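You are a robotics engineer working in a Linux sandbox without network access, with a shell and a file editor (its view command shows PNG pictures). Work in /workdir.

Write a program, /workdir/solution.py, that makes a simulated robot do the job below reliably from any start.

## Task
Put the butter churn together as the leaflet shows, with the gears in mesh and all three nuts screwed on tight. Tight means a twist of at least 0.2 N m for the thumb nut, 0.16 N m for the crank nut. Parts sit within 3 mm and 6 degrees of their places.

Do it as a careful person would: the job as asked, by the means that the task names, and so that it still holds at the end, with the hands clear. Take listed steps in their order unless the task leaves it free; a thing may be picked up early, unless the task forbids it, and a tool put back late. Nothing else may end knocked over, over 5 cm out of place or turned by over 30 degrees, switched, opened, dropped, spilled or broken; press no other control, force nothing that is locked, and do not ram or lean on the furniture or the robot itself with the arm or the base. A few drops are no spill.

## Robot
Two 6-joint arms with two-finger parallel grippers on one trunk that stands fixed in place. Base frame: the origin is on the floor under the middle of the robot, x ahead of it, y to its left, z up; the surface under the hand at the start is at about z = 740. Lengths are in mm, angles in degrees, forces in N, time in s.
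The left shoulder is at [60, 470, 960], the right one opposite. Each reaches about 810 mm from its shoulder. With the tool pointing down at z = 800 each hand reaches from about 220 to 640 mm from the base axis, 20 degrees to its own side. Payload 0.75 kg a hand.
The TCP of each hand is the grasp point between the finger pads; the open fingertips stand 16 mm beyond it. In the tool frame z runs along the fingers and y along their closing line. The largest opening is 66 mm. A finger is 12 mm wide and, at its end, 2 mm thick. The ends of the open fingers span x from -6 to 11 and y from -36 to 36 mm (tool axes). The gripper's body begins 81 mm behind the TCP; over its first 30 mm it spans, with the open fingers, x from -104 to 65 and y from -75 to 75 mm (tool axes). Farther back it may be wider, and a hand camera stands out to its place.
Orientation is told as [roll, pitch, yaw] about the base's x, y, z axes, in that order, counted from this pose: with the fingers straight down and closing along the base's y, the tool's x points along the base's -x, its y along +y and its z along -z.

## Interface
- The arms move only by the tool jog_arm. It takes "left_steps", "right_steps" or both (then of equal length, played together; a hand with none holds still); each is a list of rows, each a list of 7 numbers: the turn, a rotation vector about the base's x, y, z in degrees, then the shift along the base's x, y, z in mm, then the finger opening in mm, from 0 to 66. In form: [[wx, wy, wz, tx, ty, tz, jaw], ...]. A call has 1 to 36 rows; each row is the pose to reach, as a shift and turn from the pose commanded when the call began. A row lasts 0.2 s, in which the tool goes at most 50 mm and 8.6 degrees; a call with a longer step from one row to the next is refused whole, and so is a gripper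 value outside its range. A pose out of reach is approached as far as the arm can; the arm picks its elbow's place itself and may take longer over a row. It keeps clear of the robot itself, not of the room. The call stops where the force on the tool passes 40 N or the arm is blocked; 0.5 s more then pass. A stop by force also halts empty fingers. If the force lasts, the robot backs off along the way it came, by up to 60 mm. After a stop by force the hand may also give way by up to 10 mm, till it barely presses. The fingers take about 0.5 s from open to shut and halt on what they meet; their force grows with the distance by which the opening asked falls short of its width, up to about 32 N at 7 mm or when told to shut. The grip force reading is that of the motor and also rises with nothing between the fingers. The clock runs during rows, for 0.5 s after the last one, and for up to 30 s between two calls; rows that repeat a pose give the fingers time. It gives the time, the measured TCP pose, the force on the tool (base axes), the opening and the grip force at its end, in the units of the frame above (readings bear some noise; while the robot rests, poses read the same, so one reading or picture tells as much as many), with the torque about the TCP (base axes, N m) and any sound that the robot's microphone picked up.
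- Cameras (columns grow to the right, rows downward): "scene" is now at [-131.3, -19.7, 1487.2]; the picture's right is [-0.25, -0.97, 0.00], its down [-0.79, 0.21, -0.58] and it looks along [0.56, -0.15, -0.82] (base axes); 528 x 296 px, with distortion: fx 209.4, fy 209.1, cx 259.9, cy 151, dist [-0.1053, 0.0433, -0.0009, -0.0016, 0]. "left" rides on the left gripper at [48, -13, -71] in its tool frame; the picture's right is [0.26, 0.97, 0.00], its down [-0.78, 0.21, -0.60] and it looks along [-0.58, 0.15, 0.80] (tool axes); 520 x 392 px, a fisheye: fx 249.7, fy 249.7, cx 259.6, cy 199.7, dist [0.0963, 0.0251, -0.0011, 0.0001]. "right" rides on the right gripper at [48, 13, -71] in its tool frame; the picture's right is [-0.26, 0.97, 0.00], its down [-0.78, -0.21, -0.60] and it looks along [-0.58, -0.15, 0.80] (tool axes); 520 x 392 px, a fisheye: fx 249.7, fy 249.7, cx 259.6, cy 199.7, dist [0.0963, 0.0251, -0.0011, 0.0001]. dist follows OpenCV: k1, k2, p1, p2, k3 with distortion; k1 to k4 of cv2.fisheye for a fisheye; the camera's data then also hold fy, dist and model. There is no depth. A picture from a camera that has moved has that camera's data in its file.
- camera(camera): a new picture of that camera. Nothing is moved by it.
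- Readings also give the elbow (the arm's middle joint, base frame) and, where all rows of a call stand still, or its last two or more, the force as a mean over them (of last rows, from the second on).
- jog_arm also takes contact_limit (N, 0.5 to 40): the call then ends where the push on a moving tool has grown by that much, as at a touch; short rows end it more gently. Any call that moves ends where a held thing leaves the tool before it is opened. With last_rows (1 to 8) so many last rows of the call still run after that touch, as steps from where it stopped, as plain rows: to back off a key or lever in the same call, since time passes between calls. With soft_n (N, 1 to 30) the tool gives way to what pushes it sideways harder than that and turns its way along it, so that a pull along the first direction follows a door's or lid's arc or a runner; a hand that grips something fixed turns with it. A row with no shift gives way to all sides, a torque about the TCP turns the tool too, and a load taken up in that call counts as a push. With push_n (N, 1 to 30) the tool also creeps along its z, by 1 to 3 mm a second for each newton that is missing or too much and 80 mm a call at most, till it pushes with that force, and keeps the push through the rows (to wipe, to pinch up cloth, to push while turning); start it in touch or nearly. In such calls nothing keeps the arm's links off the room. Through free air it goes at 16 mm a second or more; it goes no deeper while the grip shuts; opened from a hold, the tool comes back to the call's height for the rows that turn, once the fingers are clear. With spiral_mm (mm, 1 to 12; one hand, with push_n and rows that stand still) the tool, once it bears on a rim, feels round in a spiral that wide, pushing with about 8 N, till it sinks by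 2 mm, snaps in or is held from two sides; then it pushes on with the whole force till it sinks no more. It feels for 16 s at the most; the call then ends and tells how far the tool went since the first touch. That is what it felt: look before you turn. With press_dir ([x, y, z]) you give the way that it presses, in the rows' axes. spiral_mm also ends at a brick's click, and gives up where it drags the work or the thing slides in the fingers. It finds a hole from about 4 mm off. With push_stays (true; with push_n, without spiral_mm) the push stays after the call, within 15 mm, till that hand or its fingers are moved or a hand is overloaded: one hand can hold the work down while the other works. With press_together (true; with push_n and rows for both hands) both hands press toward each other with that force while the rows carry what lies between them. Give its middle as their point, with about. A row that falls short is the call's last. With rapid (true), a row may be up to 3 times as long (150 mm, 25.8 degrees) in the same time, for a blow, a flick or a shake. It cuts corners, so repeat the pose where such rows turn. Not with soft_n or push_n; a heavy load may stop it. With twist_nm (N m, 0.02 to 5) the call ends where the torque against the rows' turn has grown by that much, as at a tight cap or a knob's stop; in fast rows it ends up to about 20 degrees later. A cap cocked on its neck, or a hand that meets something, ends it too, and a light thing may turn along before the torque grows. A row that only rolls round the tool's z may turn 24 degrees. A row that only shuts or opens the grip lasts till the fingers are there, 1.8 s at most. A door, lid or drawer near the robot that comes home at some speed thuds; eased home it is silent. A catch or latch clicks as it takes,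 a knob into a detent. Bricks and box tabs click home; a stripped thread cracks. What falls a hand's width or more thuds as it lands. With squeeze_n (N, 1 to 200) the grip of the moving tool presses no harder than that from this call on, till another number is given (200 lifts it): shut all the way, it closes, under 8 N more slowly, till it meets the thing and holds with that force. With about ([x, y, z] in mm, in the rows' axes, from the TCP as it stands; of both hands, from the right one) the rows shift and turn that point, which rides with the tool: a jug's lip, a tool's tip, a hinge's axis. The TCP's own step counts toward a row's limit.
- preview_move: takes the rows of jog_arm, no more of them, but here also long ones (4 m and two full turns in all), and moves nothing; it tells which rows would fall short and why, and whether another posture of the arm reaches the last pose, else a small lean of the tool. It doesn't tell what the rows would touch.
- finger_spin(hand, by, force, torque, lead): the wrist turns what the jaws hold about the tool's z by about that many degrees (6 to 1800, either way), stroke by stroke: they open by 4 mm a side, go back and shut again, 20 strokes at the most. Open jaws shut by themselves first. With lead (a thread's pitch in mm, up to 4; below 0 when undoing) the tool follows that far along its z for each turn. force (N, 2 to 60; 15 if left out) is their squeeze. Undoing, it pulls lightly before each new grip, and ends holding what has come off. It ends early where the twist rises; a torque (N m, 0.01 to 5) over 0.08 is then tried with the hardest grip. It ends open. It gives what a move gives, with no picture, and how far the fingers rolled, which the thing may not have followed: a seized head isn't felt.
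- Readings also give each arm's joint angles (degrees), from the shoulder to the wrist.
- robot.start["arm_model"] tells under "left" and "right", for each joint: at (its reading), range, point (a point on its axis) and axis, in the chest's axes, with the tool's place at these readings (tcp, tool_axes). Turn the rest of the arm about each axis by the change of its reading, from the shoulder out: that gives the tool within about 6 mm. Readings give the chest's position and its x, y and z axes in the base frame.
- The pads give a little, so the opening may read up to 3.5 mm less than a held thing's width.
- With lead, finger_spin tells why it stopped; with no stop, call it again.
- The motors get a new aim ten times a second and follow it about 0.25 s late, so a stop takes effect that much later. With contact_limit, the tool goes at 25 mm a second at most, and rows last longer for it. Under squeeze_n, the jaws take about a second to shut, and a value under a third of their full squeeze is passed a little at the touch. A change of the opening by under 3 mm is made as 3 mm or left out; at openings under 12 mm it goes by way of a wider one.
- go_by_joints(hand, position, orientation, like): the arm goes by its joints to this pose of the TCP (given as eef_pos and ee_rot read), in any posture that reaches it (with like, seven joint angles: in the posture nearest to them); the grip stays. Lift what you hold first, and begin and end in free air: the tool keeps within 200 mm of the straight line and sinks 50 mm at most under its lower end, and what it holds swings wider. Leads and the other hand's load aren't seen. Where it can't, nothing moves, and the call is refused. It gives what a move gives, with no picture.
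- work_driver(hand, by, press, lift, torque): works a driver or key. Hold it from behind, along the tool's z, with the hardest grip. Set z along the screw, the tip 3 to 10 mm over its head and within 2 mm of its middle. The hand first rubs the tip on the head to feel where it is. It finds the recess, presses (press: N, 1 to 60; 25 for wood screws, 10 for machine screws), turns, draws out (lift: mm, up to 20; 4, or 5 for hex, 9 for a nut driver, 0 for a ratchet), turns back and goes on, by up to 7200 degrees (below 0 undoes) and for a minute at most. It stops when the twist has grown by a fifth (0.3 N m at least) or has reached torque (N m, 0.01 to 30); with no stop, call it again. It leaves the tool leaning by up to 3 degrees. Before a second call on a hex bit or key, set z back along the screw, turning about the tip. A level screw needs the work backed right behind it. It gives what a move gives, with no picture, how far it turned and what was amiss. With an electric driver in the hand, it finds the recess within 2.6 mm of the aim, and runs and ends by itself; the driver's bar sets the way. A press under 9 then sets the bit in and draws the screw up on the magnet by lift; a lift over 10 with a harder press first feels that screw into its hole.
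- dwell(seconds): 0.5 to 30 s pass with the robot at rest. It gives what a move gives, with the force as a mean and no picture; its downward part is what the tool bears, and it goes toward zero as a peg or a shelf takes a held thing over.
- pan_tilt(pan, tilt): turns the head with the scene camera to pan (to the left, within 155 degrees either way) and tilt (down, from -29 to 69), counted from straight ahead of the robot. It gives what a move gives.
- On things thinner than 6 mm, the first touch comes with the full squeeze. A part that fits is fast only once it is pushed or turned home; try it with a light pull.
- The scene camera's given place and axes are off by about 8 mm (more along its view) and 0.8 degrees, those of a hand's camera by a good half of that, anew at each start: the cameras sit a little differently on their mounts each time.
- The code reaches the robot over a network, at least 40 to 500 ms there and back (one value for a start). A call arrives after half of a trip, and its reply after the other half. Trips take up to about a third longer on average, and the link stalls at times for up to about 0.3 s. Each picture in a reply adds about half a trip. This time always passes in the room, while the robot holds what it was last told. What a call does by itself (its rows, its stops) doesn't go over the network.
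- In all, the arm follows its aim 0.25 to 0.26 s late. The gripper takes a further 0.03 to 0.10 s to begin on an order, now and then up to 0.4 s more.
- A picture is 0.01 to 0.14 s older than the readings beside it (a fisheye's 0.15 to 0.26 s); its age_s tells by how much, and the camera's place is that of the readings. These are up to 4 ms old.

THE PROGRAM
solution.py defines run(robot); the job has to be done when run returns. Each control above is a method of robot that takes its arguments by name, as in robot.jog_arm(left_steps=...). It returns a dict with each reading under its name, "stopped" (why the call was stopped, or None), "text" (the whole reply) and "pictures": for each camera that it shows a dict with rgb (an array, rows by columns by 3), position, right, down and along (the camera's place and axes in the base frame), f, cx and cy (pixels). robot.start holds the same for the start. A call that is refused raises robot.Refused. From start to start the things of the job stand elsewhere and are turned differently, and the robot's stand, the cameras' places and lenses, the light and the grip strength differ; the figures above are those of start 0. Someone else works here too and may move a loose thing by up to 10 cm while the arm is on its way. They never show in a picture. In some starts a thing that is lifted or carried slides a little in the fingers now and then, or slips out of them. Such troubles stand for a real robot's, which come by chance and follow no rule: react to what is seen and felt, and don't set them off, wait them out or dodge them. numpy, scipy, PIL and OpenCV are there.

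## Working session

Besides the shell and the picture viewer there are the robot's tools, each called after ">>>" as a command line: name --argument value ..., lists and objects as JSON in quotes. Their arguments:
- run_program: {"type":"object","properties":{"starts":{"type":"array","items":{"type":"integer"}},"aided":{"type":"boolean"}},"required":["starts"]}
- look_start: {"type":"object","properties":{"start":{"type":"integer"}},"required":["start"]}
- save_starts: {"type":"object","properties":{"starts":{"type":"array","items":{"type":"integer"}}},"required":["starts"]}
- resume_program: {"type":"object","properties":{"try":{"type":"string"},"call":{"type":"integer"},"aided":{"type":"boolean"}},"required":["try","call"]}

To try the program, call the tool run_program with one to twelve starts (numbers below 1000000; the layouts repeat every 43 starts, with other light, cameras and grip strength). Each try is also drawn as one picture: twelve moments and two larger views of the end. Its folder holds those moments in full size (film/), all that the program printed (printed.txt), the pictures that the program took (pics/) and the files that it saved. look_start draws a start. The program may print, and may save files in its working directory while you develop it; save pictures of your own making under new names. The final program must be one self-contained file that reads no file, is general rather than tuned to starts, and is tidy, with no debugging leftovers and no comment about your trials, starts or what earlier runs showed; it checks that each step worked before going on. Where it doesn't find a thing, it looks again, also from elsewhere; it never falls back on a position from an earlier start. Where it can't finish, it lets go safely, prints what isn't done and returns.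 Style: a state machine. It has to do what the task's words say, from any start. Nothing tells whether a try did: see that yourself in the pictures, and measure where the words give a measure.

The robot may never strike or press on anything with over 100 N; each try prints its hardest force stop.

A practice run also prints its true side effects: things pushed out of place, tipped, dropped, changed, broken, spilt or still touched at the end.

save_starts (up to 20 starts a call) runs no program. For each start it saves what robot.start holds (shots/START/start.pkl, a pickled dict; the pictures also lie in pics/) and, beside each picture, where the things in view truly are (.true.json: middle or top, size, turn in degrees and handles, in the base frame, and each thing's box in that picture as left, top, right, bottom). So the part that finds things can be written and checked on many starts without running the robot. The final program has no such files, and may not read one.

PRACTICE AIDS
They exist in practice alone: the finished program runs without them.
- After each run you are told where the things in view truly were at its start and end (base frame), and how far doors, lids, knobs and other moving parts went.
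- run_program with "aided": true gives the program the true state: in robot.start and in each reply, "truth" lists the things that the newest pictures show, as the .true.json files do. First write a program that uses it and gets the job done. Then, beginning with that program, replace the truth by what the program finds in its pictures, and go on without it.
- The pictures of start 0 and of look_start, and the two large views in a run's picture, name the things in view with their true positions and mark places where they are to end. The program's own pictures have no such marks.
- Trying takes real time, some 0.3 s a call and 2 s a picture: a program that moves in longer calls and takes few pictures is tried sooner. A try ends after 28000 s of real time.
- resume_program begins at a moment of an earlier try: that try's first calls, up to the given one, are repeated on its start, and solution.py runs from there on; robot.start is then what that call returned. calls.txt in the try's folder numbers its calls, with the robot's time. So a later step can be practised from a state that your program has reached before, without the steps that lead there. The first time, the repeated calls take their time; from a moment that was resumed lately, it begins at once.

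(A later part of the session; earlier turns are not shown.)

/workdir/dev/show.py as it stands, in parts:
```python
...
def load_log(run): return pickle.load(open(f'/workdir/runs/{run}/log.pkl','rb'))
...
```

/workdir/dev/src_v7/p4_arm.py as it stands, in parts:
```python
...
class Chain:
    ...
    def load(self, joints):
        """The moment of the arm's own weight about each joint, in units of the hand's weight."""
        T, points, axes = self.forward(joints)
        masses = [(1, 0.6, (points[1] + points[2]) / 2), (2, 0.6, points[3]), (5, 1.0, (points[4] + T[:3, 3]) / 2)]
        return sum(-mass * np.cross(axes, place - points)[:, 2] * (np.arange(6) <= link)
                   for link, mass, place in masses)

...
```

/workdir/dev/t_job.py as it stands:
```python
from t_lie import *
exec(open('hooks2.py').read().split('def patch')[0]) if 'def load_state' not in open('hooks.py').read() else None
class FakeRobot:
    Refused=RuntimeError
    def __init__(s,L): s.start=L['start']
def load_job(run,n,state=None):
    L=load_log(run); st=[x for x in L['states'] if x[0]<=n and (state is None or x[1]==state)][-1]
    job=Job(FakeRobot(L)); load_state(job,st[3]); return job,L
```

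>>> run_program --starts '[235,236,237,238,239,240,241,242,243,244]' --aided true

```text
start 235: the program ran to its end; ended at 1099 s after 675 calls; force stops 0; side effects: none; picture: runs/068_start235/film.png
truly, at the start (base frame, mm): churn frame middle [523.0, 40.0, 814.0], turned -90.0 degrees; churn jar middle [591.0, 201.0, 796.0], turned -90.0 degrees; churn paddle middle [620.0, 479.0, 817.0], turned 42.0 degrees; churn lid middle [589.0, 334.0, 759.0], turned -90.0 degrees; churn bridge middle [578.0, -180.0, 768.0], turned -90.0 degrees; small gear middle [538.0, -112.0, 754.0], turned -90.0 degrees; large gear middle [456.0, -128.0, 760.0], turned -90.0 degrees; crank middle [433.0, -258.0, 763.0], turned -90.0 degrees; thumb nut middle [593.0, -308.0, 753.0], turned -90.0 degrees; thumb nut middle [491.0, -277.0, 753.0], turned -138.0 degrees; crank nut middle [491.0, -210.0, 755.0], turned -117.0 degrees; enamel tray middle [589.0, 320.0, 750.0], turned -90.0 degrees; butter churn leaflet middle [748.0, 40.0, 873.0], turned -90.0 degrees; enamel tray middle [518.0, -210.0, 747.0], turned -90.0 degrees
truly, at the end (base frame, mm): churn frame middle [287.0, -44.0, 814.0], turned -98.0 degrees; churn jar middle [289.0, -45.0, 802.0], turned -141.0 degrees; churn paddle middle [289.0, -45.0, 829.0], turned -27.0 degrees; churn lid middle [289.0, -44.0, 859.0], turned -137.0 degrees; churn bridge middle [278.0, -43.0, 895.0], turned -98.0 degrees; small gear middle [288.0, -45.0, 890.0], turned -117.0 degrees; large gear middle [246.0, -39.0, 895.0], turned -91.0 degrees; crank middle [246.0, -42.0, 919.0], turned -92.0 degrees; thumb nut middle [300.0, -111.0, 888.0], turned 170.0 degrees; thumb nut middle [318.0, 16.0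, 888.0], turned 165.0 degrees; crank nut middle [246.0, -39.0, 919.0], turned -142.0 degrees; enamel tray middle [518.0, -210.0, 747.0], turned -90.0 degrees; enamel tray middle [589.0, 320.0, 750.0], turned -90.0 degrees; coffee jug middle [627.0, 700.0, 975.0], turned 0.0 degrees
truly, parts that move: radio tuning knob turns from 0 (shut) to 270 (open) degrees: 0 at the start, 0 to 0 on the way, 0 at the end; radio volume knob turns from 0 (shut) to 270 (open) degrees: 0 at the start, 0 to 0 on the way, 0 at the end
The churn is put together. calls 675 cpu 297 MB 158

start 236: the program ran to its end; ended at 1269 s after 659 calls; force stops 0; side effects: none; picture: runs/068_start236/film.png
truly, at the start (base frame, mm): churn frame middle [523.0, -10.0, 814.0], turned -90.0 degrees; churn jar middle [591.0, 151.0, 796.0], turned -90.0 degrees; churn paddle middle [548.0, 407.0, 817.0], turned -178.0 degrees; churn lid middle [589.0, 284.0, 759.0], turned -90.0 degrees; churn bridge middle [578.0, -230.0, 768.0], turned -90.0 degrees; small gear middle [538.0, -162.0, 754.0], turned -90.0 degrees; large gear middle [456.0, -178.0, 760.0], turned -90.0 degrees; crank middle [283.0, -376.0, 757.0], turned 98.0 degrees; thumb nut middle [604.0, -375.0, 753.0], turned 168.0 degrees; thumb nut middle [454.0, -309.0, 753.0], turned -150.0 degrees; crank nut middle [467.0, -260.0, 755.0], turned 77.0 degrees; enamel tray middle [518.0, -260.0, 747.0], turned -90.0 degrees; enamel tray middle [589.0, 270.0, 750.0], turned -90.0 degrees
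truly, at the end (base frame, mm): churn frame middle [293.0, -45.0, 814.0], turned -95.0 degrees; churn jar middle [293.0, -46.0, 802.0], turned -115.0 degrees; churn paddle middle [293.0, -45.0, 829.0], turned 124.0 degrees; churn lid middle [294.0, -46.0, 859.0], turned -139.0 degrees; churn bridge middle [283.0, -44.0, 895.0], turned -95.0 degrees; small gear middle [293.0, -46.0, 890.0], turned 34.0 degrees; large gear middle [251.0, -41.0, 895.0], turned -89.0 degrees; crank middle [252.0, -37.0, 919.0], turned 91.0 degrees; thumb nut middle [320.0, 17.0, 888.0], turned -139.0 degrees; thumb nut middle [309.0, -111.0, 888.0], turned 100.0 degrees; crank nut middle [251.0, -41.0, 919.0], turned 162.0 degrees; enamel tray middle [518.0, -260.0, 747.0], turned -90.0 degrees; coffee jug middle [627.0, 650.0, 975.0], turned 0.0 degrees; enamel tray middle [589.0, 270.0, 750.0], turned -90.0 degrees
truly, parts that move: radio tuning knob turns from 0 (shut) to 270 (open) degrees: 0 at the start, 0 to 0 on the way, 0 at the end; radio volume knob turns from 0 (shut) to 270 (open) degrees: 0 at the start, 0 to 0 on the way, 0 at the end
pick: the small gear is not where it was
The churn is put together. calls 659 cpu 287 MB 158

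start 237: the program ran to its end; ended at 1147 s after 678 calls; force stops 0; side effects: none; picture: runs/068_start237/film.png
truly, at the start (base frame, mm): churn frame middle [532.0, -14.0, 814.0], turned -94.0 degrees; churn jar middle [591.0, 151.0, 796.0], turned -90.0 degrees; churn paddle middle [548.0, 413.0, 817.0], turned 43.0 degrees; churn lid middle [589.0, 284.0, 759.0], turned -90.0 degrees; churn bridge middle [578.0, -230.0, 768.0], turned -90.0 degrees; small gear middle [538.0, -162.0, 754.0], turned -90.0 degrees; large gear middle [456.0, -178.0, 760.0], turned -90.0 degrees; crank middle [314.0, -293.0, 757.0], turned 87.0 degrees; thumb nut middle [484.0, -246.0, 753.0], turned -177.0 degrees; thumb nut middle [528.0, -358.0, 753.0], turned -90.0 degrees; crank nut middle [483.0, -304.0, 755.0], turned 0.0 degrees; enamel tray middle [518.0, -260.0, 747.0], turned -90.0 degrees; enamel tray middle [589.0, 270.0, 750.0], turned -90.0 degrees; butter churn leaflet middle [748.0, -10.0, 873.0], turned -90.0 degrees
truly, at the end (base frame, mm): churn frame middle [294.0, -46.0, 814.0], turned -96.0 degrees; churn jar middle [295.0, -46.0, 802.0], turned -134.0 degrees; churn paddle middle [295.0, -46.0, 829.0], turned -19.0 degrees; churn lid middle [295.0, -46.0, 859.0], turned -137.0 degrees; churn bridge middle [284.0, -44.0, 895.0], turned -96.0 degrees; small gear middle [295.0, -46.0, 890.0], turned -109.0 degrees; large gear middle [252.0, -41.0, 895.0], turned -57.0 degrees; crank middle [250.0, -39.0, 919.0], turned 124.0 degrees; thumb nut middle [309.0, -112.0, 888.0], turned 55.0 degrees; thumb nut middle [323.0, 16.0, 888.0], turned -166.0 degrees; crank nut middle [252.0, -41.0, 919.0], turned -1.0 degrees; enamel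 tray middle [518.0, -260.0, 747.0], turned -90.0 degrees; enamel tray middle [588.0, 270.0, 750.0], turned -90.0 degrees; coffee jug middle [627.0, 650.0, 975.0], turned 0.0 degrees
truly, parts that move: radio tuning knob turns from 0 (shut) to 270 (open) degrees: 0 at the start, 0 to 0 on the way, 0 at the end; radio volume knob turns from 0 (shut) to 270 (open) degrees: 0 at the start, 0 to 0 on the way, 0 at the end
The churn is put together. calls 678 cpu 281 MB 156

start 238: the program ran to its end; ended at 1314 s after 766 calls; force stops 0; side effects: none; picture: runs/068_start238/film.png
truly, at the start (base frame, mm): churn frame middle [520.0, 85.0, 814.0], turned -87.0 degrees; churn jar middle [591.0, 251.0, 796.0], turned -90.0 degrees; churn paddle middle [604.0, 533.0, 817.0], turned 110.0 degrees; churn lid middle [589.0, 384.0, 759.0], turned -90.0 degrees; churn bridge middle [578.0, -130.0, 768.0], turned -90.0 degrees; small gear middle [538.0, -62.0, 754.0], turned -90.0 degrees; large gear middle [456.0, -78.0, 760.0], turned -90.0 degrees; crank middle [322.0, -176.0, 757.0], turned 80.0 degrees; thumb nut middle [605.0, -310.0, 747.0], turned 139.0 degrees; thumb nut middle [477.0, -269.0, 753.0], turned 88.0 degrees; crank nut middle [498.0, -180.0, 755.0], turned -90.0 degrees; enamel tray middle [518.0, -160.0, 747.0], turned -90.0 degrees; enamel tray middle [589.0, 370.0, 750.0], turned -90.0 degrees; butter churn leaflet middle [748.0, 90.0, 873.0], turned -90.0 degrees
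truly, at the end (base frame, mm): churn frame middle [284.0, -45.0, 814.0], turned -99.0 degrees; churn jar middle [284.0, -45.0, 802.0], turned -125.0 degrees; churn paddle middle [284.0, -46.0, 829.0], turned 35.0 degrees; churn lid middle [284.0, -46.0, 859.0], turned -141.0 degrees; churn bridge middle [274.0, -44.0, 895.0], turned -99.0 degrees; small gear middle [283.0, -46.0, 890.0], turned -145.0 degrees; large gear middle [243.0, -39.0, 895.0], turned -95.0 degrees; crank middle [243.0, -35.0, 919.0], turned 85.0 degrees; thumb nut middle [316.0, 15.0, 888.0], turned 10.0 degrees; thumb nut middle [296.0, -112.0, 888.0], turned -99.0 degrees; crank nut middle [242.0, -39.0, 919.0], turned -101.0 degrees; enamel tray middle [589.0, 370.0, 750.0], turned -90.0 degrees; enamel tray middle [518.0, -160.0, 747.0], turned -90.0 degrees
truly, parts that move: radio tuning knob turns from 0 (shut) to 270 (open) degrees: 0 at the start, 0 to 0 on the way, 0 at the end; radio volume knob turns from 0 (shut) to 270 (open) degrees: 0 at the start, 0 to 0 on the way, 0 at the end
pick: the fingers closed to 0 mm, not on the crank nut
The churn is put together. calls 766 cpu 286 MB 152

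start 239: the program ran to its end; ended at 1233 s after 651 calls; force stops 0; side effects: none; picture: runs/068_start239/film.png
truly, at the start (base frame, mm): churn frame middle [523.0, -60.0, 814.0], turned -90.0 degrees; churn jar middle [591.0, 101.0, 796.0], turned -90.0 degrees; churn paddle middle [547.0, 361.0, 817.0], turned -116.0 degrees; churn lid middle [589.0, 234.0, 759.0], turned -90.0 degrees; churn bridge middle [578.0, -280.0, 768.0], turned -90.0 degrees; small gear middle [538.0, -212.0, 754.0], turned -90.0 degrees; large gear middle [456.0, -228.0, 760.0], turned -90.0 degrees; crank middle [311.0, -323.0, 757.0], turned 38.0 degrees; thumb nut middle [618.0, -388.0, 753.0], turned 177.0 degrees; thumb nut middle [478.0, -392.0, 753.0], turned -162.0 degrees; crank nut middle [564.0, -384.0, 755.0], turned 5.0 degrees; enamel tray middle [518.0, -310.0, 747.0], turned -90.0 degrees; enamel tray middle [589.0, 220.0, 750.0], turned -90.0 degrees; butter churn leaflet middle [748.0, -60.0, 873.0], turned -90.0 degrees
truly, at the end (base frame, mm): churn frame middle [287.0, -53.0, 814.0], turned -90.0 degrees; churn jar middle [287.0, -53.0, 802.0], turned -112.0 degrees; churn paddle middle [287.0, -53.0, 829.0], turned -174.0 degrees; churn lid middle [288.0, -53.0, 859.0], turned -137.0 degrees; churn bridge middle [277.0, -52.0, 895.0], turned -90.0 degrees; small gear middle [287.0, -53.0, 890.0], turned -84.0 degrees; large gear middle [244.0, -52.0, 895.0], turned -82.0 degrees; crank middle [244.0, -48.0, 919.0], turned 99.0 degrees; thumb nut middle [309.0, 11.0, 888.0], turned 153.0 degrees; thumb nut middle [309.0, -117.0, 888.0], turned 87.0 degrees; crank nut middle [244.0, -52.0, 919.0], turned -1.0 degrees; enamel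 tray middle [518.0, -310.0, 747.0], turned -90.0 degrees; coffee jug middle [627.0, 600.0, 975.0], turned 0.0 degrees; enamel tray middle [589.0, 220.0, 750.0], turned -90.0 degrees
truly, parts that move: radio tuning knob turns from 0 (shut) to 270 (open) degrees: 0 at the start, 0 to 0 on the way, 0 at the end; radio volume knob turns from 0 (shut) to 270 (open) degrees: 0 at the start, 0 to 0 on the way, 0 at the end
The churn is put together. calls 651 cpu 276 MB 161

start 240: the program ran to its end; ended at 1169 s after 705 calls; force stops 1, the hardest at 40 N; side effects: none; picture: runs/068_start240/film.png
truly, at the start (base frame, mm): churn frame middle [523.0, -10.0, 814.0], turned -90.0 degrees; churn jar middle [591.0, 151.0, 796.0], turned -90.0 degrees; churn paddle middle [555.0, 395.0, 817.0], turned -98.0 degrees; churn lid middle [589.0, 284.0, 759.0], turned -90.0 degrees; churn bridge middle [578.0, -230.0, 768.0], turned -90.0 degrees; small gear middle [538.0, -162.0, 754.0], turned -90.0 degrees; large gear middle [456.0, -178.0, 760.0], turned -90.0 degrees; crank middle [352.0, -266.0, 757.0], turned -66.0 degrees; thumb nut middle [593.0, -358.0, 753.0], turned -90.0 degrees; thumb nut middle [514.0, -359.0, 753.0], turned -6.0 degrees; crank nut middle [485.0, -246.0, 755.0], turned -151.0 degrees; tablet dish middle [490.0, 845.0, 910.0], turned 180.0 degrees; coffee jug middle [627.0, 650.0, 975.0], turned 0.0 degrees; right buffet top drawer middle [575.0, 850.0, 776.0], slid to 0.0 (shut 0.0, open 290.0); enamel tray middle [518.0, -260.0, 747.0], turned -90.0 degrees; radio volume knob middle [749.0, 638.0, 956.0], turned to 0.0 degrees (shut 0.0, open 270.0)
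truly, at the end (base frame, mm): churn frame middle [292.0, -44.0, 814.0], turned -96.0 degrees; churn jar middle [292.0, -45.0, 802.0], turned -104.0 degrees; churn paddle middle [292.0, -44.0, 829.0], turned -151.0 degrees; churn lid middle [292.0, -44.0, 859.0], turned -144.0 degrees; churn bridge middle [282.0, -42.0, 895.0], turned -96.0 degrees; small gear middle [293.0, -44.0, 890.0], turned 29.0 degrees; large gear middle [250.0, -39.0, 895.0], turned -74.0 degrees; crank middle [250.0, -42.0, 919.0], turned -73.0 degrees; thumb nut middle [307.0, -110.0, 888.0], turned -170.0 degrees; thumb nut middle [320.0, 18.0, 888.0], turned -36.0 degrees; crank nut middle [249.0, -39.0, 919.0], turned -162.0 degrees; enamel tray middle [518.0, -260.0, 747.0], turned -90.0 degrees; coffee jug middle [627.0, 650.0, 975.0], turned 0.0 degrees; enamel tray middle [589.0, 270.0, 750.0], turned -90.0 degrees
truly, parts that move: right buffet top drawer slides from 0 (shut) to 290 (open) mm: 0 at the start, 0 to 0 on the way, 0 at the end; radio volume knob turns from 0 (shut) to 270 (open) degrees: 0 at the start, 0 to 0 on the way, 0 at the end; radio tuning knob turns from 0 (shut) to 270 (open) degrees: 0 at the start, 0 to 0 on the way, 0 at the end
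put_on: the right arm was stopped: stopped in row 5 (right hand): the force on the tool passed its limit at 40
The churn is put together. calls 705 cpu 278 MB 157

start 241: the program ran to its end; ended at 1265 s after 682 calls; force stops 0; side effects: none; picture: runs/068_start241/film.png
truly, at the start (base frame, mm): churn frame middle [522.0, -65.0, 814.0], turned -93.0 degrees; churn jar middle [591.0, 101.0, 796.0], turned -90.0 degrees; churn paddle middle [589.0, 348.0, 817.0], turned -90.0 degrees; churn lid middle [589.0, 234.0, 759.0], turned -90.0 degrees; churn bridge middle [578.0, -280.0, 768.0], turned -90.0 degrees; small gear middle [538.0, -212.0, 754.0], turned -90.0 degrees; large gear middle [456.0, -228.0, 760.0], turned -90.0 degrees; crank middle [296.0, -317.0, 757.0], turned -82.0 degrees; thumb nut middle [618.0, -384.0, 753.0], turned 100.0 degrees; thumb nut middle [453.0, -375.0, 753.0], turned -28.0 degrees; crank nut middle [498.0, -330.0, 755.0], turned -90.0 degrees; enamel tray middle [518.0, -310.0, 747.0], turned -90.0 degrees; enamel tray middle [589.0, 220.0, 750.0], turned -90.0 degrees
truly, at the end (base frame, mm): churn frame middle [281.0, -60.0, 814.0], turned -92.0 degrees; churn jar middle [281.0, -60.0, 802.0], turned -116.0 degrees; churn paddle middle [281.0, -61.0, 829.0], turned -139.0 degrees; churn lid middle [281.0, -60.0, 859.0], turned -132.0 degrees; churn bridge middle [271.0, -59.0, 895.0], turned -93.0 degrees; small gear middle [282.0, -61.0, 890.0], turned -139.0 degrees; large gear middle [238.0, -58.0, 895.0], turned -75.0 degrees; crank middle [239.0, -61.0, 919.0], turned -75.0 degrees; thumb nut middle [305.0, 3.0, 888.0], turned 70.0 degrees; thumb nut middle [300.0, -124.0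, 888.0], turned -135.0 degrees; crank nut middle [238.0, -58.0, 919.0], turned -79.0 degrees; enamel tray middle [518.0, -310.0, 747.0], turned -90.0 degrees; coffee jug middle [627.0, 600.0, 975.0], turned 0.0 degrees; enamel tray middle [589.0, 220.0, 750.0], turned -90.0 degrees
truly, parts that move: radio tuning knob turns from 0 (shut) to 270 (open) degrees: 0 at the start, 0 to 0 on the way, 0 at the end; radio volume knob turns from 0 (shut) to 270 (open) degrees: 0 at the start, 0 to 0 on the way, 0 at the end
The churn is put together. calls 682 cpu 283 MB 156

start 242: the program ran to its end; ended at 1192 s after 714 calls; force stops 0; side effects: none; picture: runs/068_start242/film.png
truly, at the start (base frame, mm): churn frame middle [523.0, -10.0, 814.0], turned -90.0 degrees; churn jar middle [591.0, 151.0, 796.0], turned -90.0 degrees; churn paddle middle [549.0, 390.0, 817.0], turned -77.0 degrees; churn lid middle [589.0, 284.0, 759.0], turned -90.0 degrees; churn bridge middle [570.0, -218.0, 768.0], turned -78.0 degrees; small gear middle [517.0, -160.0, 754.0], turned -78.0 degrees; large gear middle [440.0, -193.0, 760.0], turned -78.0 degrees; crank middle [247.0, -266.0, 757.0], turned -72.0 degrees; thumb nut middle [612.0, -341.0, 753.0], turned -78.0 degrees; thumb nut middle [570.0, -353.0, 753.0], turned -75.0 degrees; crank nut middle [504.0, -374.0, 755.0], turned -55.0 degrees; tablet dish middle [490.0, 845.0, 910.0], turned 180.0 degrees; coffee jug middle [627.0, 650.0, 975.0], turned 0.0 degrees; enamel tray middle [518.0, -260.0, 747.0], turned -78.0 degrees; right buffet top drawer middle [575.0, 850.0, 776.0], slid to 0.0 (shut 0.0, open 290.0); radio volume knob middle [749.0, 638.0, 956.0], turned to 0.0 degrees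 (shut 0.0, open 270.0)
truly, at the end (base frame, mm): churn frame middle [286.0, -49.0, 814.0], turned -96.0 degrees; churn jar middle [287.0, -50.0, 802.0], turned -119.0 degrees; churn paddle middle [287.0, -50.0, 829.0], turned -133.0 degrees; churn lid middle [287.0, -50.0, 859.0], turned -133.0 degrees; churn bridge middle [276.0, -48.0, 895.0], turned -96.0 degrees; small gear middle [287.0, -50.0, 890.0], turned 45.0 degrees; large gear middle [244.0, -45.0, 895.0], turned -68.0 degrees; crank middle [246.0, -48.0, 919.0], turned -68.0 degrees; thumb nut middle [314.0, 12.0, 888.0], turned 160.0 degrees; thumb nut middle [301.0, -115.0, 888.0], turned -155.0 degrees; crank nut middle [244.0, -45.0, 919.0], turned 18.0 degrees; enamel tray middle [518.0, -260.0, 747.0], turned -78.0 degrees; coffee jug middle [627.0, 650.0, 975.0], turned 0.0 degrees; enamel tray middle [589.0, 270.0, 750.0], turned -90.0 degrees
truly, parts that move: right buffet top drawer slides from 0 (shut) to 290 (open) mm: 0 at the start, 0 to 0 on the way, 0 at the end; radio volume knob turns from 0 (shut) to 270 (open) degrees: 0 at the start, 0 to 0 on the way, 0 at the end; radio tuning knob turns from 0 (shut) to 270 (open) degrees: 0 at the start, 0 to 0 on the way, 0 at the end
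pick: the small gear is not where it was
screw: the fingers do not stay around the crank nut
The churn is put together. calls 714 cpu 289 MB 155

start 243: the program ran to its end; ended at 1468 s after 734 calls; force stops 0; side effects: none; picture: runs/068_start243/film.png
truly, at the start (base frame, mm): churn frame middle [523.0, -60.0, 814.0], turned -90.0 degrees; churn jar middle [591.0, 101.0, 796.0], turned -90.0 degrees; churn paddle middle [589.0, 348.0, 817.0], turned -90.0 degrees; churn lid middle [589.0, 234.0, 759.0], turned -90.0 degrees; churn bridge middle [578.0, -280.0, 768.0], turned -90.0 degrees; small gear middle [538.0, -212.0, 754.0], turned -90.0 degrees; large gear middle [456.0, -228.0, 760.0], turned -90.0 degrees; crank middle [433.0, -358.0, 763.0], turned -90.0 degrees; thumb nut middle [593.0, -408.0, 753.0], turned -90.0 degrees; thumb nut middle [504.0, -329.0, 753.0], turned -68.0 degrees; crank nut middle [478.0, -380.0, 755.0], turned 4.0 degrees; enamel tray middle [518.0, -310.0, 747.0], turned -90.0 degrees; enamel tray middle [589.0, 220.0, 750.0], turned -90.0 degrees; butter churn leaflet middle [748.0, -60.0, 873.0], turned -90.0 degrees
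truly, at the end (base frame, mm): churn frame middle [296.0, -58.0, 814.0], turned -89.0 degrees; churn jar middle [296.0, -57.0, 802.0], turned -123.0 degrees; churn paddle middle [296.0, -57.0, 829.0], turned -138.0 degrees; churn lid middle [296.0, -56.0, 859.0], turned -135.0 degrees; churn bridge middle [287.0, -58.0, 895.0], turned -90.0 degrees; small gear middle [296.0, -57.0, 890.0], turned 42.0 degrees; large gear middle [254.0, -58.0, 895.0], turned -58.0 degrees; crank middle [255.0, -60.0, 919.0], turned -58.0 degrees; thumb nut middle [319.0, -121.0, 888.0], turned -170.0 degrees; thumb nut middle [317.0, 7.0, 888.0], turned -114.0 degrees; crank nut middle [254.0, -58.0, 919.0], turned 34.0 degrees; enamel tray middle [518.0, -310.0, 747.0], turned -90.0 degrees; coffee jug middle [627.0, 600.0, 975.0], turned 0.0 degrees; enamel tray middle [588.0, 220.0, 750.0], turned -90.0 degrees; radio tuning knob middle [749.0, 541.0, 956.0], turned to 0.0 degrees (shut 0.0, open 270.0)
truly, parts that move: radio tuning knob turns from 0 (shut) to 270 (open) degrees: 0 at the start, 0 to 0 on the way, 0 at the end; radio volume knob turns from 0 (shut) to 270 (open) degrees: 0 at the start, 0 to 0 on the way, 0 at the end
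pick: the small gear slipped out of the right hand
pick: the small gear is not where it was
The churn is put together. calls 734 cpu 290 MB 157

start 244: the program ran to its end; ended at 1136 s after 651 calls; force stops 0; side effects: none; picture: runs/068_start244/film.png
truly, at the start (base frame, mm): churn frame middle [523.0, -60.0, 814.0], turned -90.0 degrees; churn jar middle [591.0, 101.0, 796.0], turned -90.0 degrees; churn paddle middle [598.0, 382.0, 817.0], turned -177.0 degrees; churn lid middle [589.0, 234.0, 759.0], turned -90.0 degrees; churn bridge middle [578.0, -280.0, 768.0], turned -90.0 degrees; small gear middle [538.0, -212.0, 754.0], turned -90.0 degrees; large gear middle [456.0, -228.0, 760.0], turned -90.0 degrees; crank middle [288.0, -336.0, 757.0], turned 88.0 degrees; thumb nut middle [501.0, -291.0, 753.0], turned -176.0 degrees; thumb nut middle [528.0, -408.0, 753.0], turned -90.0 degrees; crank nut middle [482.0, -333.0, 755.0], turned 11.0 degrees; tablet dish middle [490.0, 795.0, 910.0], turned 180.0 degrees; coffee jug middle [627.0, 600.0, 975.0], turned 0.0 degrees; right buffet top drawer middle [575.0, 800.0, 776.0], slid to 0.0 (shut 0.0, open 290.0); enamel tray middle [518.0, -310.0, 747.0], turned -90.0 degrees; radio volume knob middle [749.0, 588.0, 956.0], turned to 0.0 degrees (shut 0.0, open 270.0)
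truly, at the end (base frame, mm): churn frame middle [294.0, -55.0, 814.0], turned -87.0 degrees; churn jar middle [293.0, -54.0, 802.0], turned -111.0 degrees; churn paddle middle [293.0, -55.0, 829.0], turned 127.0 degrees; churn lid middle [293.0, -55.0, 859.0], turned -135.0 degrees; churn bridge middle [284.0, -56.0, 895.0], turned -88.0 degrees; small gear middle [293.0, -55.0, 890.0], turned -141.0 degrees; large gear middle [251.0, -57.0, 895.0], turned -79.0 degrees; crank middle [250.0, -53.0, 919.0], turned 101.0 degrees; thumb nut middle [319.0, -118.0, 888.0], turned 64.0 degrees; thumb nut middle [313.0, 10.0, 888.0], turned -85.0 degrees; crank nut middle [251.0, -57.0, 919.0], turned -2.0 degrees; enamel tray middle [518.0, -310.0, 747.0], turned -90.0 degrees; coffee jug middle [627.0, 600.0, 975.0], turned 0.0 degrees; enamel tray middle [589.0, 220.0, 750.0], turned -90.0 degrees; radio tuning knob middle [749.0, 541.0, 956.0], turned to 0.0 degrees (shut 0.0, open 270.0)
truly, parts that move: right buffet top drawer slides from 0 (shut) to 290 (open) mm: 0 at the start, 0 to 0 on the way, 0 at the end; radio volume knob turns from 0 (shut) to 270 (open) degrees: 0 at the start, 0 to 0 on the way, 0 at the end; radio tuning knob turns from 0 (shut) to 270 (open) degrees: 0 at the start, 0 to 0 on the way, 0 at the end
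pick: the bridge slipped out of the right hand
The churn is put together. calls 651 cpu 278 MB 154
```

```bash
cd /workdir/runs; grep -B22 -A6 "^put_on: the right" 068_start240/out.txt | cut -c1-170; echo; grep -B12 -A14 "^screw: the fingers" 068_start242/out.txt | cut -c1-170; echo; grep -B12 -A8 "^pick: the fingers" 068_start238/out.txt | cut -c1-170
```

```text
  254 see small gear 0.76/421/1.49 by [-1.1  1.6  0.8 -0.   0.1 -0.6] err [-6.8 -0.2  0.8] -0.1
  254 see small gear 0.58/460/1.04 by [ 0.2 -2.2  3.9  0.2  0.1 -0.4] err [-6.9 -2.4 12.9] -41.2
== 254 pick first thumb nut t=438.2 real=1278
  grasp right first thumb nut at [ 587. -359.  746.] cost 0.3 lean 0 tip 4.5 open 44 world 0 j [ 1. 62. 16.] room 6.6 stretch 539
  256 see first thumb nut 0.81/181/2.68 by [ 0.7  0.3  1.1 -0.2 -0.2 -5.5] err [-5.1 -0.3  1.1]
  256 see first thumb nut 0.46/265/1.81 by [ 0.3  0.1 -6.7  0.1 -0.2  0.6] err [-5.4 -0.1 21.6]
  258 see first thumb nut 0.81/180/2.62 by [ 0.5 -0.2 -0.7  0.1  0.2 -0. ] err [-4.6 -0.5  0.4]
  258 see first thumb nut 0.55/264/1.77 by [-0.  -0.  -5.6 -0.1  0.1  0.5] err [-4.5 -0.5 20.5]
  267 settle 8 UNSETTLED [ 1.4  0.5  0.8  0.8 -0.7  0.1]
  269 clasp first thumb nut 26.6 (26.5) force 29.9
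  271 see first thumb nut* 0.80/110/2.00 by [-1.7 -0.   1.1 -1.   1.3 -0. ] err [-4.1 -0.5  2.1] tilt 2
  271 see first thumb nut* 0.81/111/2.01 by [-1.8 -0.   1.2 -1.1  1.4 -0. ] err [-4.1 -0.4  2.2] tilt 2
  271 see first thumb nut* 0.80/111/2.00 by [-1.7 -0.   8.1 -1.1  1.3 -0. ] err [-4.1 -0.5  2.2] tilt 2
== 271 put_on first thumb nut t=458.6 real=1291
  seat (22.1,-65.4,140.7 yaw 159.8 tilt 0.0) held [  1.2   0.1 -18.8  -0.2   0.2   3.4]
  275 see first thumb nut* 0.83/111/2.21 by [ 0.3 -0.1  0.   0.   0.1 -0. ] err [-3.6 -2.3  1.3]
  275 see bridge 0.80/269/1.91 by [-0.1  0.3  0.9  0.1 -0.3  0.2] err [-4.  -1.8  1.9] 0.6
  278 see first thumb nut* 0.86/112/2.25 by [ 0.4 -0.  -0.   0.   0.1 -0. ] err [-4.1 -1.3  1.8]
  278 see bridge 0.75/264/1.88 by [-0.5  0.2  0.7  0.1 -0.1 -0. ] err [-4.6 -1.6  1.7] 0.6
  281 see first thumb nut* 0.85/112/2.30 by [ 0.4 -0.  -0.1  0.   0.1  0. ] err [-3.6 -2.3  1.8]
  281 see bridge 0.78/244/1.89 by [ 0.3  0.2  0.7  0.2 -0.2  0.1] err [-4.3 -1.4  1.7] 0.7
  282 !! stopped in row 5 (right hand): the force on the tool passed its limit at 40 N (the readings are from after the stop); the commanded pose is now the measured one 
put_on: the right arm was stopped: stopped in row 5 (right hand): the force on the tool passed its limit at 40 N (the readings are from after the stop); the commanded pos
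== 282 recover first thumb nut t=478.4 real=1308
  283 slide  gap  F [ 1.  0. -4.] []
  284 slide  gap [ -3.3  -4.1 -40.9  -0.5   0.8  -0. ] F [ 1.  0. -5.] []
== 284 put_on first thumb nut t=481.8 real=1311
  seat (22.1,-65.4,140.7 yaw 159.8 tilt 0.0) held [  1.6   0.1 -18.8  -0.2   0.3   3.4]
  287 see first thumb nut* 0.84/112/2.23 by [ 0.5 -0.1 -0.3  0.   0.3 -0. ] err [-4.1 -2.2  1.8]

  599 see crank nut* 0.58/144/1.60 by [ 0.  -0.2  6.4  0.   0.  -0. ] err [5.3 0.3 0.9]
  599 see large gear 0.64/359/1.52 by [ 0.2  0.5  1.8  0.1 -0.1 -0.5] err [6.3 1.4 1.5] -0.6
== 599 screw crank nut t=1014.4 real=1821
  606 settle 5  [-0.4  0.6 -3.2  1.   0.3 -0.3]
  615 settle 8 UNSETTLED [ 1.2  3.4 -2.   1.9 -0.3 -0.4]
  616 clasp crank nut 24.5 (24.7) force 33.3
  617 roll 304 j5 145 twist -0.097 dz -1.27 open 24.5 
  623 settle 4  [ 1.8  0.6  2.8  1.8  0.  -0.6]
  632 settle 8 UNSETTLED [ 1.8  3.6  1.4  2.2 -0.7 -0.5]
  633 clasp crank nut 24.5 (24.7) force 32.9
  634 roll 304 j5 146 twist -0.124 dz -0.95 open 24.5 
  644 settle 8 UNSETTLED [ 0.4  5.5  2.8  4.3  0.9 -0.8]
screw: the fingers do not stay around the crank nut
== 644 recover crank nut t=1080.9 real=1888
  645 slide  gap  F [ 0. -1. -3.] []
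  646 slide  gap  F [-2. -3. -3.] []
== 646 resume crank nut t=1084.3 real=1890
  649 see large gear 0.59/529/1.36 by [-0.5 -0.4  2.   0.  -0.1  1.2] err [6.  0.9 1.7] -0.4
  650 see large gear 0.61/514/1.38 by [-0.2 -0.1  2.1  0.  -0.  -0. ] err [5.9 0.7 1.8] -0.4
  650 see crank nut 0.70/221/1.50 by [-0.1 -0.4  0.3  0.4  0.7 -0.1] err [6.  1.1 2.3]
== 652 screw crank nut t=1095.8 real=1900
  658 clasp crank nut 24.5 (24.7) force 33.2
  659 roll 304 j5 146 twist -0.096 dz -0.79 open 24.5 
  667 settle 4  [ 0.3  0.2  1.3  0.4 -0.5 -0. ]
  668 clasp crank nut 24.5 (24.7) force 33.9
  669 roll 303 j5 146 twist -0.109 dz -0.50 open 24.5 
  677 clasp crank nut 24.8 (24.7) force 33.0

  604 see frame 0.84/173/2.18 by [-1.   0.2  0.2 -0.1  0.2  0.7] err [3.2 2.7 0.2] 0.2
  604 see large gear 0.65/542/1.57 by [ 0.5  0.5  1.2 -0.1  0.  -0.9] err [1.8 3.  1.2] -0.2
== 604 find crank nut t=1038.3 real=1811
  606 see crank nut 0.81/223/2.57 by [-3.  -0.3 -1.4  0.1 -0.1  0. ] err [ 4.5  4.2 -1.4]
  606 see crank nut 0.56/304/1.76 by [-0.5  0.2 -2.3 -0.1 -0.1  0.1] err [ 4.9  4.4 16.6]
== 606 pick crank nut t=1043.3 real=1820
  grasp right crank nut at [ 503. -176.  746.] cost 0.0 lean 0 tip 7.5 open 40 world 0 j [-1. 63. -3.] room 21.9 stretch 531
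  608 see crank nut 0.88/220/2.60 by [-0.3  0.1  1.  -0.  -0.  -1.5] err [4.2 4.3 1. ]
  608 see crank nut 0.46/298/1.50 by [-0.1  0.  -5.9 -0.  -0.   0.1] err [ 4.2  4.3 20.2]
  610 see crank nut 0.90/220/2.62 by [-0.3 -0.2  0.7 -0.1  0.2 -0. ] err [3.9 4.1 1.7]
  610 see crank nut 0.59/296/1.66 by [ 0.2 -0.1 -7.1  0.   0.1  0. ] err [ 3.8  4.1 21.4]
  615 clasp crank nut 0.0 (24.7) force 26.1
pick: the fingers closed to 0 mm, not on the crank nut
== 615 recover crank nut t=1055.9 real=1833
  616 slide  gap  F [ 1.  1. -5.] []
  620 slide  gap  F [ 1.  0. -4.] []
== 620 aim crank nut t=1063.9 real=1839
  624 see frame 0.82/186/2.17 by [-0.2 -0.   0.6 -0.1  0.3  0.2] err [2.8 2.5 0.6] 0.4
  624 see frame 0.83/186/2.17 by [-0.2  0.   0.4 -0.1  0.3  0.1] err [2.9 2.5 0.4] 0.3
  624 see large gear 0.64/548/1.54 by [ 0.   0.1  0.7 -0.2 -0.   0.1] err [1.8 2.7 1. ] -0.1
== 624 find crank nut t=1069.8 real=1847
```

```bash
cd /workdir/dev; python3 - <<'EOF'
import pickle,numpy as np,re,glob
L=pickle.load(open('/workdir/runs/068_start242/log.pkl','rb'))
for x in L['log']:
    if 600<=x['n']<=644 and x['name']=='jog_arm':
        r=x['rep']
        print(x['n'],len(x['kw'].get('right_steps',[])),np.round(r['right_eef_pos'],1),np.round(np.array(r['right_joint angles'])[[0,1,3,4,5,6]],1),np.round(r['right_ft_force']),r['right_opening'])
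F=[]
for f in sorted(glob.glob('/workdir/runs/06[18]_*/out.txt')):
    t=open(f).read()
    for m in re.finditer(r'put_on [a-z ]*nut t=.*?\n(?:(?!==).*\n)*?\s+\d+ dip \[(.*?)\] gap \[(.*?)\] F \[(.*?)\]',t):
        F.append([float(m.group(1).split()[2]),float(m.group(2).split()[2]),float(m.group(3).split()[2])])
F=np.array(F); print(len(F)); print(np.percentile(F,[0,5,25,50,75,95,100],axis=0).round(1))
EOF
```

```text
600 3 [251.2 -48.7 941. ] [ 66.3  26.6  75.3  -1.6  83.4 157.8] [-3. -6. -8.] 24.8
601 3 [250.4 -50.5 941.1] [ 66.3  26.6  75.2  -1.6  84.  157.6] [-2. -4. -2.] 36.0
602 4 [251.5 -50.3 942.6] [ 66.4  25.   77.5  -2.2  81.  157.6] [4. 9. 0.] 36.0
603 2 [250.6 -50.5 950.1] [ 66.5  24.8  76.4  -2.2  82.7 157.7] [ 1. -0. -4.] 36.0
604 3 [251.4 -53.5 940.4] [ 66.5  26.1  76.3  -2.8  83.4 157.7] [-1. -5. -1.] 36.0
605 2 [250.4 -55.4 940.5] [ 66.5  26.1  76.3  -2.7  84.  157.7] [-1. -2. -4.] 36.0
606 4 [251.3 -49.5 949.1] [ 66.5  24.2  77.5  -2.2  80.9 157.7] [ 4. 11. -0.] 36.0
607 15 [248.2 -52.7 951.7] [  66.4   23.1   78.8   -1.5   80.5 -157.7] [-2. -5. -3.] 36.0
608 3 [251.  -50.1 940.6] [  66.4   24.4   78.8   -1.9   79.4 -158. ] [1. 1. 2.] 36.0
609 2 [250.5 -50.4 943.2] [  66.4   24.5   78.2   -1.9   80.3 -158. ] [-2. -7. -1.] 36.0
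610 2 [250.4 -52.7 943.6] [  66.4   24.5   78.2   -2.1   81.  -158. ] [-2. -4. -1.] 36.0
611 2 [250.4 -52.6 943.6] [  66.4   24.5   78.1   -2.1   81.  -158. ] [-2. -4. -1.] 36.0
612 2 [249.7 -52.5 943.8] [  66.5   24.5   78.1   -2.1   81.1 -157.8] [-4. -9. -2.] 36.0
613 2 [249.8 -52.4 943.9] [  66.5   24.5   78.1   -2.1   81.1 -157.8] [-2. -6. -1.] 36.0
614 2 [249.8 -52.3 943.9] [  66.5   24.5   78.    -2.1   81.1 -157.8] [-2. -6. -1.] 36.0
615 2 [249.8 -52.2 944. ] [  66.5   24.5   78.    -2.1   81.1 -157.8] [-2. -6. -1.] 36.0
616 3 [248.4 -51.1 944. ] [  66.7   24.7   77.8   -2.1   81.3 -157.8] [-4. -8. -1.] 24.5
617 20 [251.2 -52.  942.8] [ 66.7  24.7  77.9  -2.9  81.  145.5] [-1. -4. -0.] 24.5
618 3 [251.2 -51.8 943.1] [ 66.9  25.4  76.9  -3.4  82.2 145.6] [-2. -6. -1.] 24.5
619 3 [250.8 -53.  943.3] [ 66.9  25.4  76.9  -3.5  82.7 145.6] [-1. -3. -0.] 36.4
620 4 [249.3 -48.9 942.4] [ 66.8  24.9  77.7  -2.4  80.7 144.9] [ 4. 12.  1.] 36.4
621 3 [252.1 -50.6 948.7] [ 67.   24.6  76.9  -3.8  81.8 144.8] [ 1.  0. -5.] 36.4
622 2 [250.6 -53.8 940.5] [ 67.1  25.8  76.9  -3.9  82.9 144.9] [-3. -8. -1.] 36.4
623 4 [249.2 -49.4 942.1] [ 66.8  24.8  77.8  -2.3  80.7 144.7] [ 3. 10.  0.] 36.4
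624 15 [247.3 -52.6 943.6] [  66.4   23.9   79.1   -1.4   80.1 -158.2] [-2. -2. -2.] 36.4
625 2 [249.3 -51.3 937.1] [  66.5   24.7   79.    -1.9   79.4 -158.2] [-5. -7. -1.] 36.4
626 2 [252.1 -50.3 940.9] [  66.4   24.7   78.3   -2.4   80.  -158.2] [-0. -4. -4.] 36.4
627 2 [249.4 -51.7 941. ] [  66.5   24.7   78.3   -1.9   80.7 -158.5] [-1. -3.  2.] 36.4
628 2 [249.3 -52.4 939.7] [  66.5   24.9   78.3   -1.9   80.9 -158.5] [-3. -5.  0.] 36.4
629 2 [249.3 -52.4 939.6] [  66.5   24.9   78.2   -1.9   80.9 -158.5] [-1. -4.  2.] 36.4
630 2 [249.3 -52.4 939.6] [  66.5   24.9   78.2   -1.9   80.9 -158.5] [-1. -3. -0.] 36.4
631 2 [249.3 -52.3 939.6] [  66.5   24.9   78.2   -1.9   80.9 -158.5] [-2. -3. -0.] 36.4
632 2 [249.3 -52.3 939.5] [  66.5   24.9   78.2   -1.9   80.9 -158.5] [-2. -2.  0.] 36.4
633 3 [248.1 -51.6 939.7] [  66.6   24.9   78.2   -1.9   80.8 -158.5] [-1. -2.  2.] 24.5
634 21 [251.1 -52.3 938.9] [ 66.7  25.2  78.   -3.   81.  145.9] [-2. -7. -0.] 24.5
635 3 [251.2 -52.2 939.1] [ 66.9  25.7  77.2  -3.5  81.9 146.1] [-2. -5. -3.] 24.5
636 3 [250.9 -54.  941.1] [ 67.   25.7  76.8  -3.7  83.  146. ] [-3. -8. -1.] 35.3
637 4 [248.9 -49.2 940.5] [ 66.9  24.9  78.   -2.5  80.3 145.2] [ 3. 11. -0.] 35.3
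638 3 [252.2 -51.4 947.2] [ 67.   24.4  77.6  -3.8  81.3 145.1] [ 0.  0. -5.] 35.3
639 2 [251.4 -53.4 940. ] [ 67.   25.5  77.3  -3.9  82.1 145.1] [-2. -8. -1.] 35.3
640 2 [251.5 -53.5 940. ] [ 67.   25.5  77.3  -4.   82.1 145.2] [-0. -2. -3.] 35.3
641 2 [251.6 -53.3 941.9] [ 67.   25.4  77.   -4.   82.5 145.2] [ 0. -1. -5.] 35.3
642 2 [250.9 -52.8 942.4] [ 67.1  25.4  77.   -4.   82.5 145.3] [-0. -5.  1.] 35.3
643 2 [250.7 -53.8 941.4] [ 67.2  25.6  77.   -4.1  82.8 145.4] [-2. -3.  2.] 35.3
644 2 [250.6 -53.8 941.4] [ 67.2  25.6  77.   -4.1  82.8 145.4] [-1. -3.  1.] 35.3
57
[[-13.1  -8.1   2. ]
 [-12.7  -7.9   2. ]
 [-11.5  -7.3   4. ]
 [-10.6  -6.8   5. ]
 [-10.   -6.4   7. ]
 [ -8.5  -6.    9. ]
 [ -7.9  -5.3  12. ]]
```

```bash
cd /workdir/dev; cat > t_v.py <<'EOF'
from t_job import *
run='068_start242'
L=load_log(run)
for n,st,*_ in L['states']:
    if n>480:
        job,_=load_job(run,n,st); h=job.hands['right']
        print(n,st,job.part.name,np.round(h.trail,2),np.round(h.slack,2),h.sure)
EOF
python3 t_v.py; sed -n '/== .* put_on crank nut/,/== .* screw crank/p' ../runs/068_start242/out.txt | grep -v "see " | cut -c1-150
```

```text
481 put_on small gear [ 0.    0.19 -0.03  0.04 -0.07 -0.09] [-0.02 -0.76 -0.67  0.08  0.24  0.05] True
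494 inspect small gear [ 0.1   0.41 -0.24 -0.13  0.2  -0.04] [ 0.02 -0.81 -0.03 -0.04 -0.24  0.09] True
495 aim large gear [ 0.1   0.41 -0.24 -0.13  0.2  -0.04] [ 0.02 -0.81 -0.03 -0.04 -0.24  0.09] True
497 find large gear [-0.03  0.37 -0.28 -0.13  0.16 -0.12] [ 0.35 -0.56  0.54 -0.17 -0.15  0.43] True
499 pick large gear [-0.11  0.4  -0.34 -0.13  0.12 -0.12] [-0.15  0.57 -0.44 -0.01 -0.13 -0.18] True
512 put_on large gear [-0.11  0.38 -0.06 -0.02 -0.03 -0.12] [-0.01 -0.87 -0.53 -0.12  0.17 -0.08] True
530 inspect large gear [-0.15  0.33 -0.03  0.    0.07 -0.06] [ 0.03 -0.62 -0.31  0.09 -0.06  0.09] True
531 aim crank [-0.15  0.33 -0.03  0.    0.07 -0.06] [ 0.03 -0.62 -0.31  0.09 -0.06  0.09] True
533 find crank [ 0.04  0.33 -0.01 -0.03 -0.02 -0.05] [-0.3  -0.62  0.49  0.2  -0.09 -0.36] True
535 pick crank [ 0.14  0.2  -0.11 -0.03 -0.07 -0.05] [-0.32 -0.47  0.6  -0.11 -0.13 -0.37] True
552 put_on crank [-0.02 -0.09  0.05  0.01 -0.04  0.03] [ 0.05 -0.35 -0.17 -0.2   0.1   0.04] True
567 inspect crank [-0.23  0.25 -0.48 -0.13 -0.24  0.  ] [ 0.02 -0.6  -0.42  0.12  0.11  0.06] True
568 aim crank nut [-0.23  0.25 -0.48 -0.13 -0.24  0.  ] [ 0.02 -0.6  -0.42  0.12  0.11  0.06] True
570 find crank nut [-0.23  0.25 -0.44 -0.13 -0.29  0.01] [ 0.05 -0.58  0.45  0.14 -0.13  0.34] True
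572 pick crank nut [ 0.13  0.14 -0.4  -0.13 -0.33  0.01] [-0.59  0.71 -0.54  0.17  0.22 -0.35] True
585 put_on crank nut [ 0.63  0.41 -0.69 -0.84  0.6   1.06] [ 0.01 -0.82 -0.06  0.13 -0.03 -0.11] True
599 screw crank nut [-0.55  0.34 -0.91  0.77  0.07 -0.22] [-0.29 -0.08  1.67  0.61 -2.19  0.54] True
644 recover crank nut [-0.55  0.34 -0.91  0.77  0.07 -0.22] [-0.33 -0.2   1.14  0.77 -1.72 -0.24] True
646 resume crank nut [-0.55  0.34 -0.91  0.77  0.07 -0.22] [-0.3  -1.31  1.04  0.74 -1.88 -0.28] False
652 screw crank nut [-0.01  0.2  -0.15 -0.19  0.03 -0.13] [-0.04  0.6   0.55  0.2  -0.22 -0.22] True
712 inspect crank nut [-0.01  0.19 -0.16 -0.19  0.1  -0.13] [ 0.07 -0.59 -0.49 -0.16  0.1  -0.16] True
== 585 put_on crank nut t=982.2 real=1767
  seat (-43.0,1.2,170.2 yaw -152.7 tilt 0.0) held [ -0.2   0.1 -23.8   0.    0.3  49.1]
  596 dip [-0.1  0.9 -8.6] gap [ 0.8  0.2 -6.   0.7 -0.9 -0.2] F [-3. -6.  6.] []
  598 roll 246 j5 158 twist -0.131 dz -1.63 open 24.8 
== 599 screw crank nut t=1014.4 real=1821Traceback (most recent call last):
  File "/workdir/dev/t_v.py", line 7, in <module>
    print(n,st,job.part.name,np.round(h.trail,2),np.round(h.slack,2),h.sure)
               ^^^^^^^^^^^^^
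AttributeError: 'NoneType' object has no attribute 'name'
```

```bash
cd /workdir/dev; python3 - <<'EOF'
import pickle,numpy as np,re,glob,collections
L=pickle.load(open('/workdir/runs/068_start242/log.pkl','rb'))
for x in L['log']:
    if 558<=x['n']<=599 and x['name']=='jog_arm':
        r=x['rep']; t=r['text']
        ex=[l[:200] for l in t.split('\n') if not l.startswith(('left_','right_','time_s','chest','head','right joints','left joints'))]
        rows=np.array(x['kw'].get('right_steps'))
        print(x['n'],len(rows),np.round(rows[-1,:6],1),np.round(np.array(r['right_joint angles'])[[0,1,3,4,5,6]],1),ex or '')
c=collections.Counter()
for f in sorted(glob.glob('/workdir/runs/06[18]_*/log.pkl')):
    for x in pickle.load(open(f,'rb'))['log']:
        if x['name']!='camera' and isinstance(x.get('rep'),dict):
            for l in x['rep']['text'].split('\n'):
                if not l.startswith(('left_','right_','time_s','chest','head','right joints','left joints')): c[re.sub(r'[-\d.]+','#',l)[:170]]+=1
for k,v in c.most_common(): print(v,k)
EOF
```

```text
559 4 [ 0.5 -2.3  3.2 -4.  -2.5 -7.7] [ 66.1  25.8  77.4  -1.5  80.1 -16.8] 
560 2 [-0.2  0.7 -0.4  1.   1.4 -4.1] [ 66.1  25.8  77.4  -1.2  80.  -16.8] 
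562 6 [ -1.7   0.7   0.    0.3   0.6 -19. ] [ 66.1  27.5  77.4  -1.   79.6 -16.8] 
563 6 [-0.4  0.2  0.   0.2  0.4 -5.7] [ 66.1  27.6  77.3  -1.   79.4 -16.8] 
565 2 [ 1.2 -0.6  0.1  0.2  1.3 10.8] [ 66.1  27.6  77.2  -0.9  79.5 -16.8] 
566 3 [0. 0. 0. 0. 0. 0.] [ 66.1  27.6  77.2  -1.2  79.4 -16.8] 
567 7 [ 1.  -0.5 -0.2  1.4  2.  62.9] [ 66.1  26.1  68.9  -1.1  89.3 -16.8] 
569 6 [  1.4  -1.7 -15.   -1.9  -3.6 -31. ] [66.4 24.6 76.3 -1.8 81.  -1.4] 
571 18 [-2.000e-01  8.000e-01 -5.410e+01  2.293e+02 -3.374e+02 -3.840e+01] [13.2 18.3 92.3 -1.6 71.1 -0.7] 
573 13 [ -0.6  -1.7 -60.1  30.4   4.8 -81. ] [13.  30.1 89.6 -2.3 62.5 59.8] 
575 6 [  0.6   1.1   4.9  -5.6  -0.4 -45.6] [12.9 34.3 91.5 -1.5 56.4 55.2] 
577 6 [  0.3  -0.    0.4   0.3  -0.3 -23.1] [12.7 37.1 91.9 -1.2 53.2 54.2] 
578 2 [-0.  -0.7 -0.1  3.8  2.1 -2.6] [12.6 37.8 91.8 -1.4 53.  54.2] 
579 2 [ 0.4 -1.2 -0.1  3.8  1.3  9.7] [12.6 37.8 91.8 -1.4 52.7 54.4] 
580 2 [-0.   0.3 -0.  -1.  -0.   1. ] [12.6 37.8 91.8 -1.4 52.7 54.5] 
581 2 [-0.2  0.8 -0.  -2.6 -0.5 -6.9] [12.6 37.7 91.8 -1.3 52.7 54.4] 
582 3 [0. 0. 0. 0. 0. 0.] [12.6 37.7 91.8 -1.2 52.7 54.4] 
583 3 [0. 0. 0. 0. 0. 0.] [12.6 37.7 91.8 -1.2 52.6 54.4] 
584 7 [ 0.2 -1.  -0.   4.1  0.7 47.5] [12.6 33.6 90.6 -1.2 58.4 54.4] 
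586 27 [  -1.    -0.3   98.3 -129.7  166.    76.9] [ 39.3  17.8  99.5  -1.2  63.8 -16.6] 
587 27 [  -1.8    1.5   97.7 -130.1  161.6   94.9] [ 65.2  23.   71.3  -0.2  87.6 -89.3] 
588 5 [ -1.   -0.6  -0.7  -1.8  -3.  -29.2] [ 65.8  23.3  75.6  -1.1  82.9 -87.9] 
590 3 [ 0.5 -0.4  0.1 -1.4 -1.6  9.1] [ 65.8  23.3  75.9  -1.1  83.  -87.9] 
591 2 [ 0.4  0.5  0.1  1.3  2.6 -4.6] [ 65.8  23.3  75.9  -0.9  82.7 -88.1] 
593 4 [ -1.2  -0.3   0.2  -1.9  -1.5 -18.9] [ 65.9  23.7  77.6  -1.1  80.5 -88.1] 
594 2 [ 0.1  0.5  0.1  1.2  1.3 -1.3] [ 65.9  24.4  77.6  -1.   80.7 -88.3] 
596 6 [ -1.    0.5  -0.   -0.    0.3 -10.6] [ 65.9  24.9  77.7  -0.7  80.5 -88.3] 
598 22 [   0.5  -14.2 -245.9    0.     0.     0. ] [ 66.2  26.1  76.2  -1.3  82.4 157.5] 
364 stops so far: #, the hardest at # N
5 stopped in row # (right hand): the held thing left the tool; the commanded pose is now the measured one
1 stopped in row # (left hand): the held thing left the tool; the commanded pose is now the measured one
1 stopped in row # (right hand): the force on the tool passed its limit at # N (the readings are from after the stop); the commanded pose is now the measured one
```

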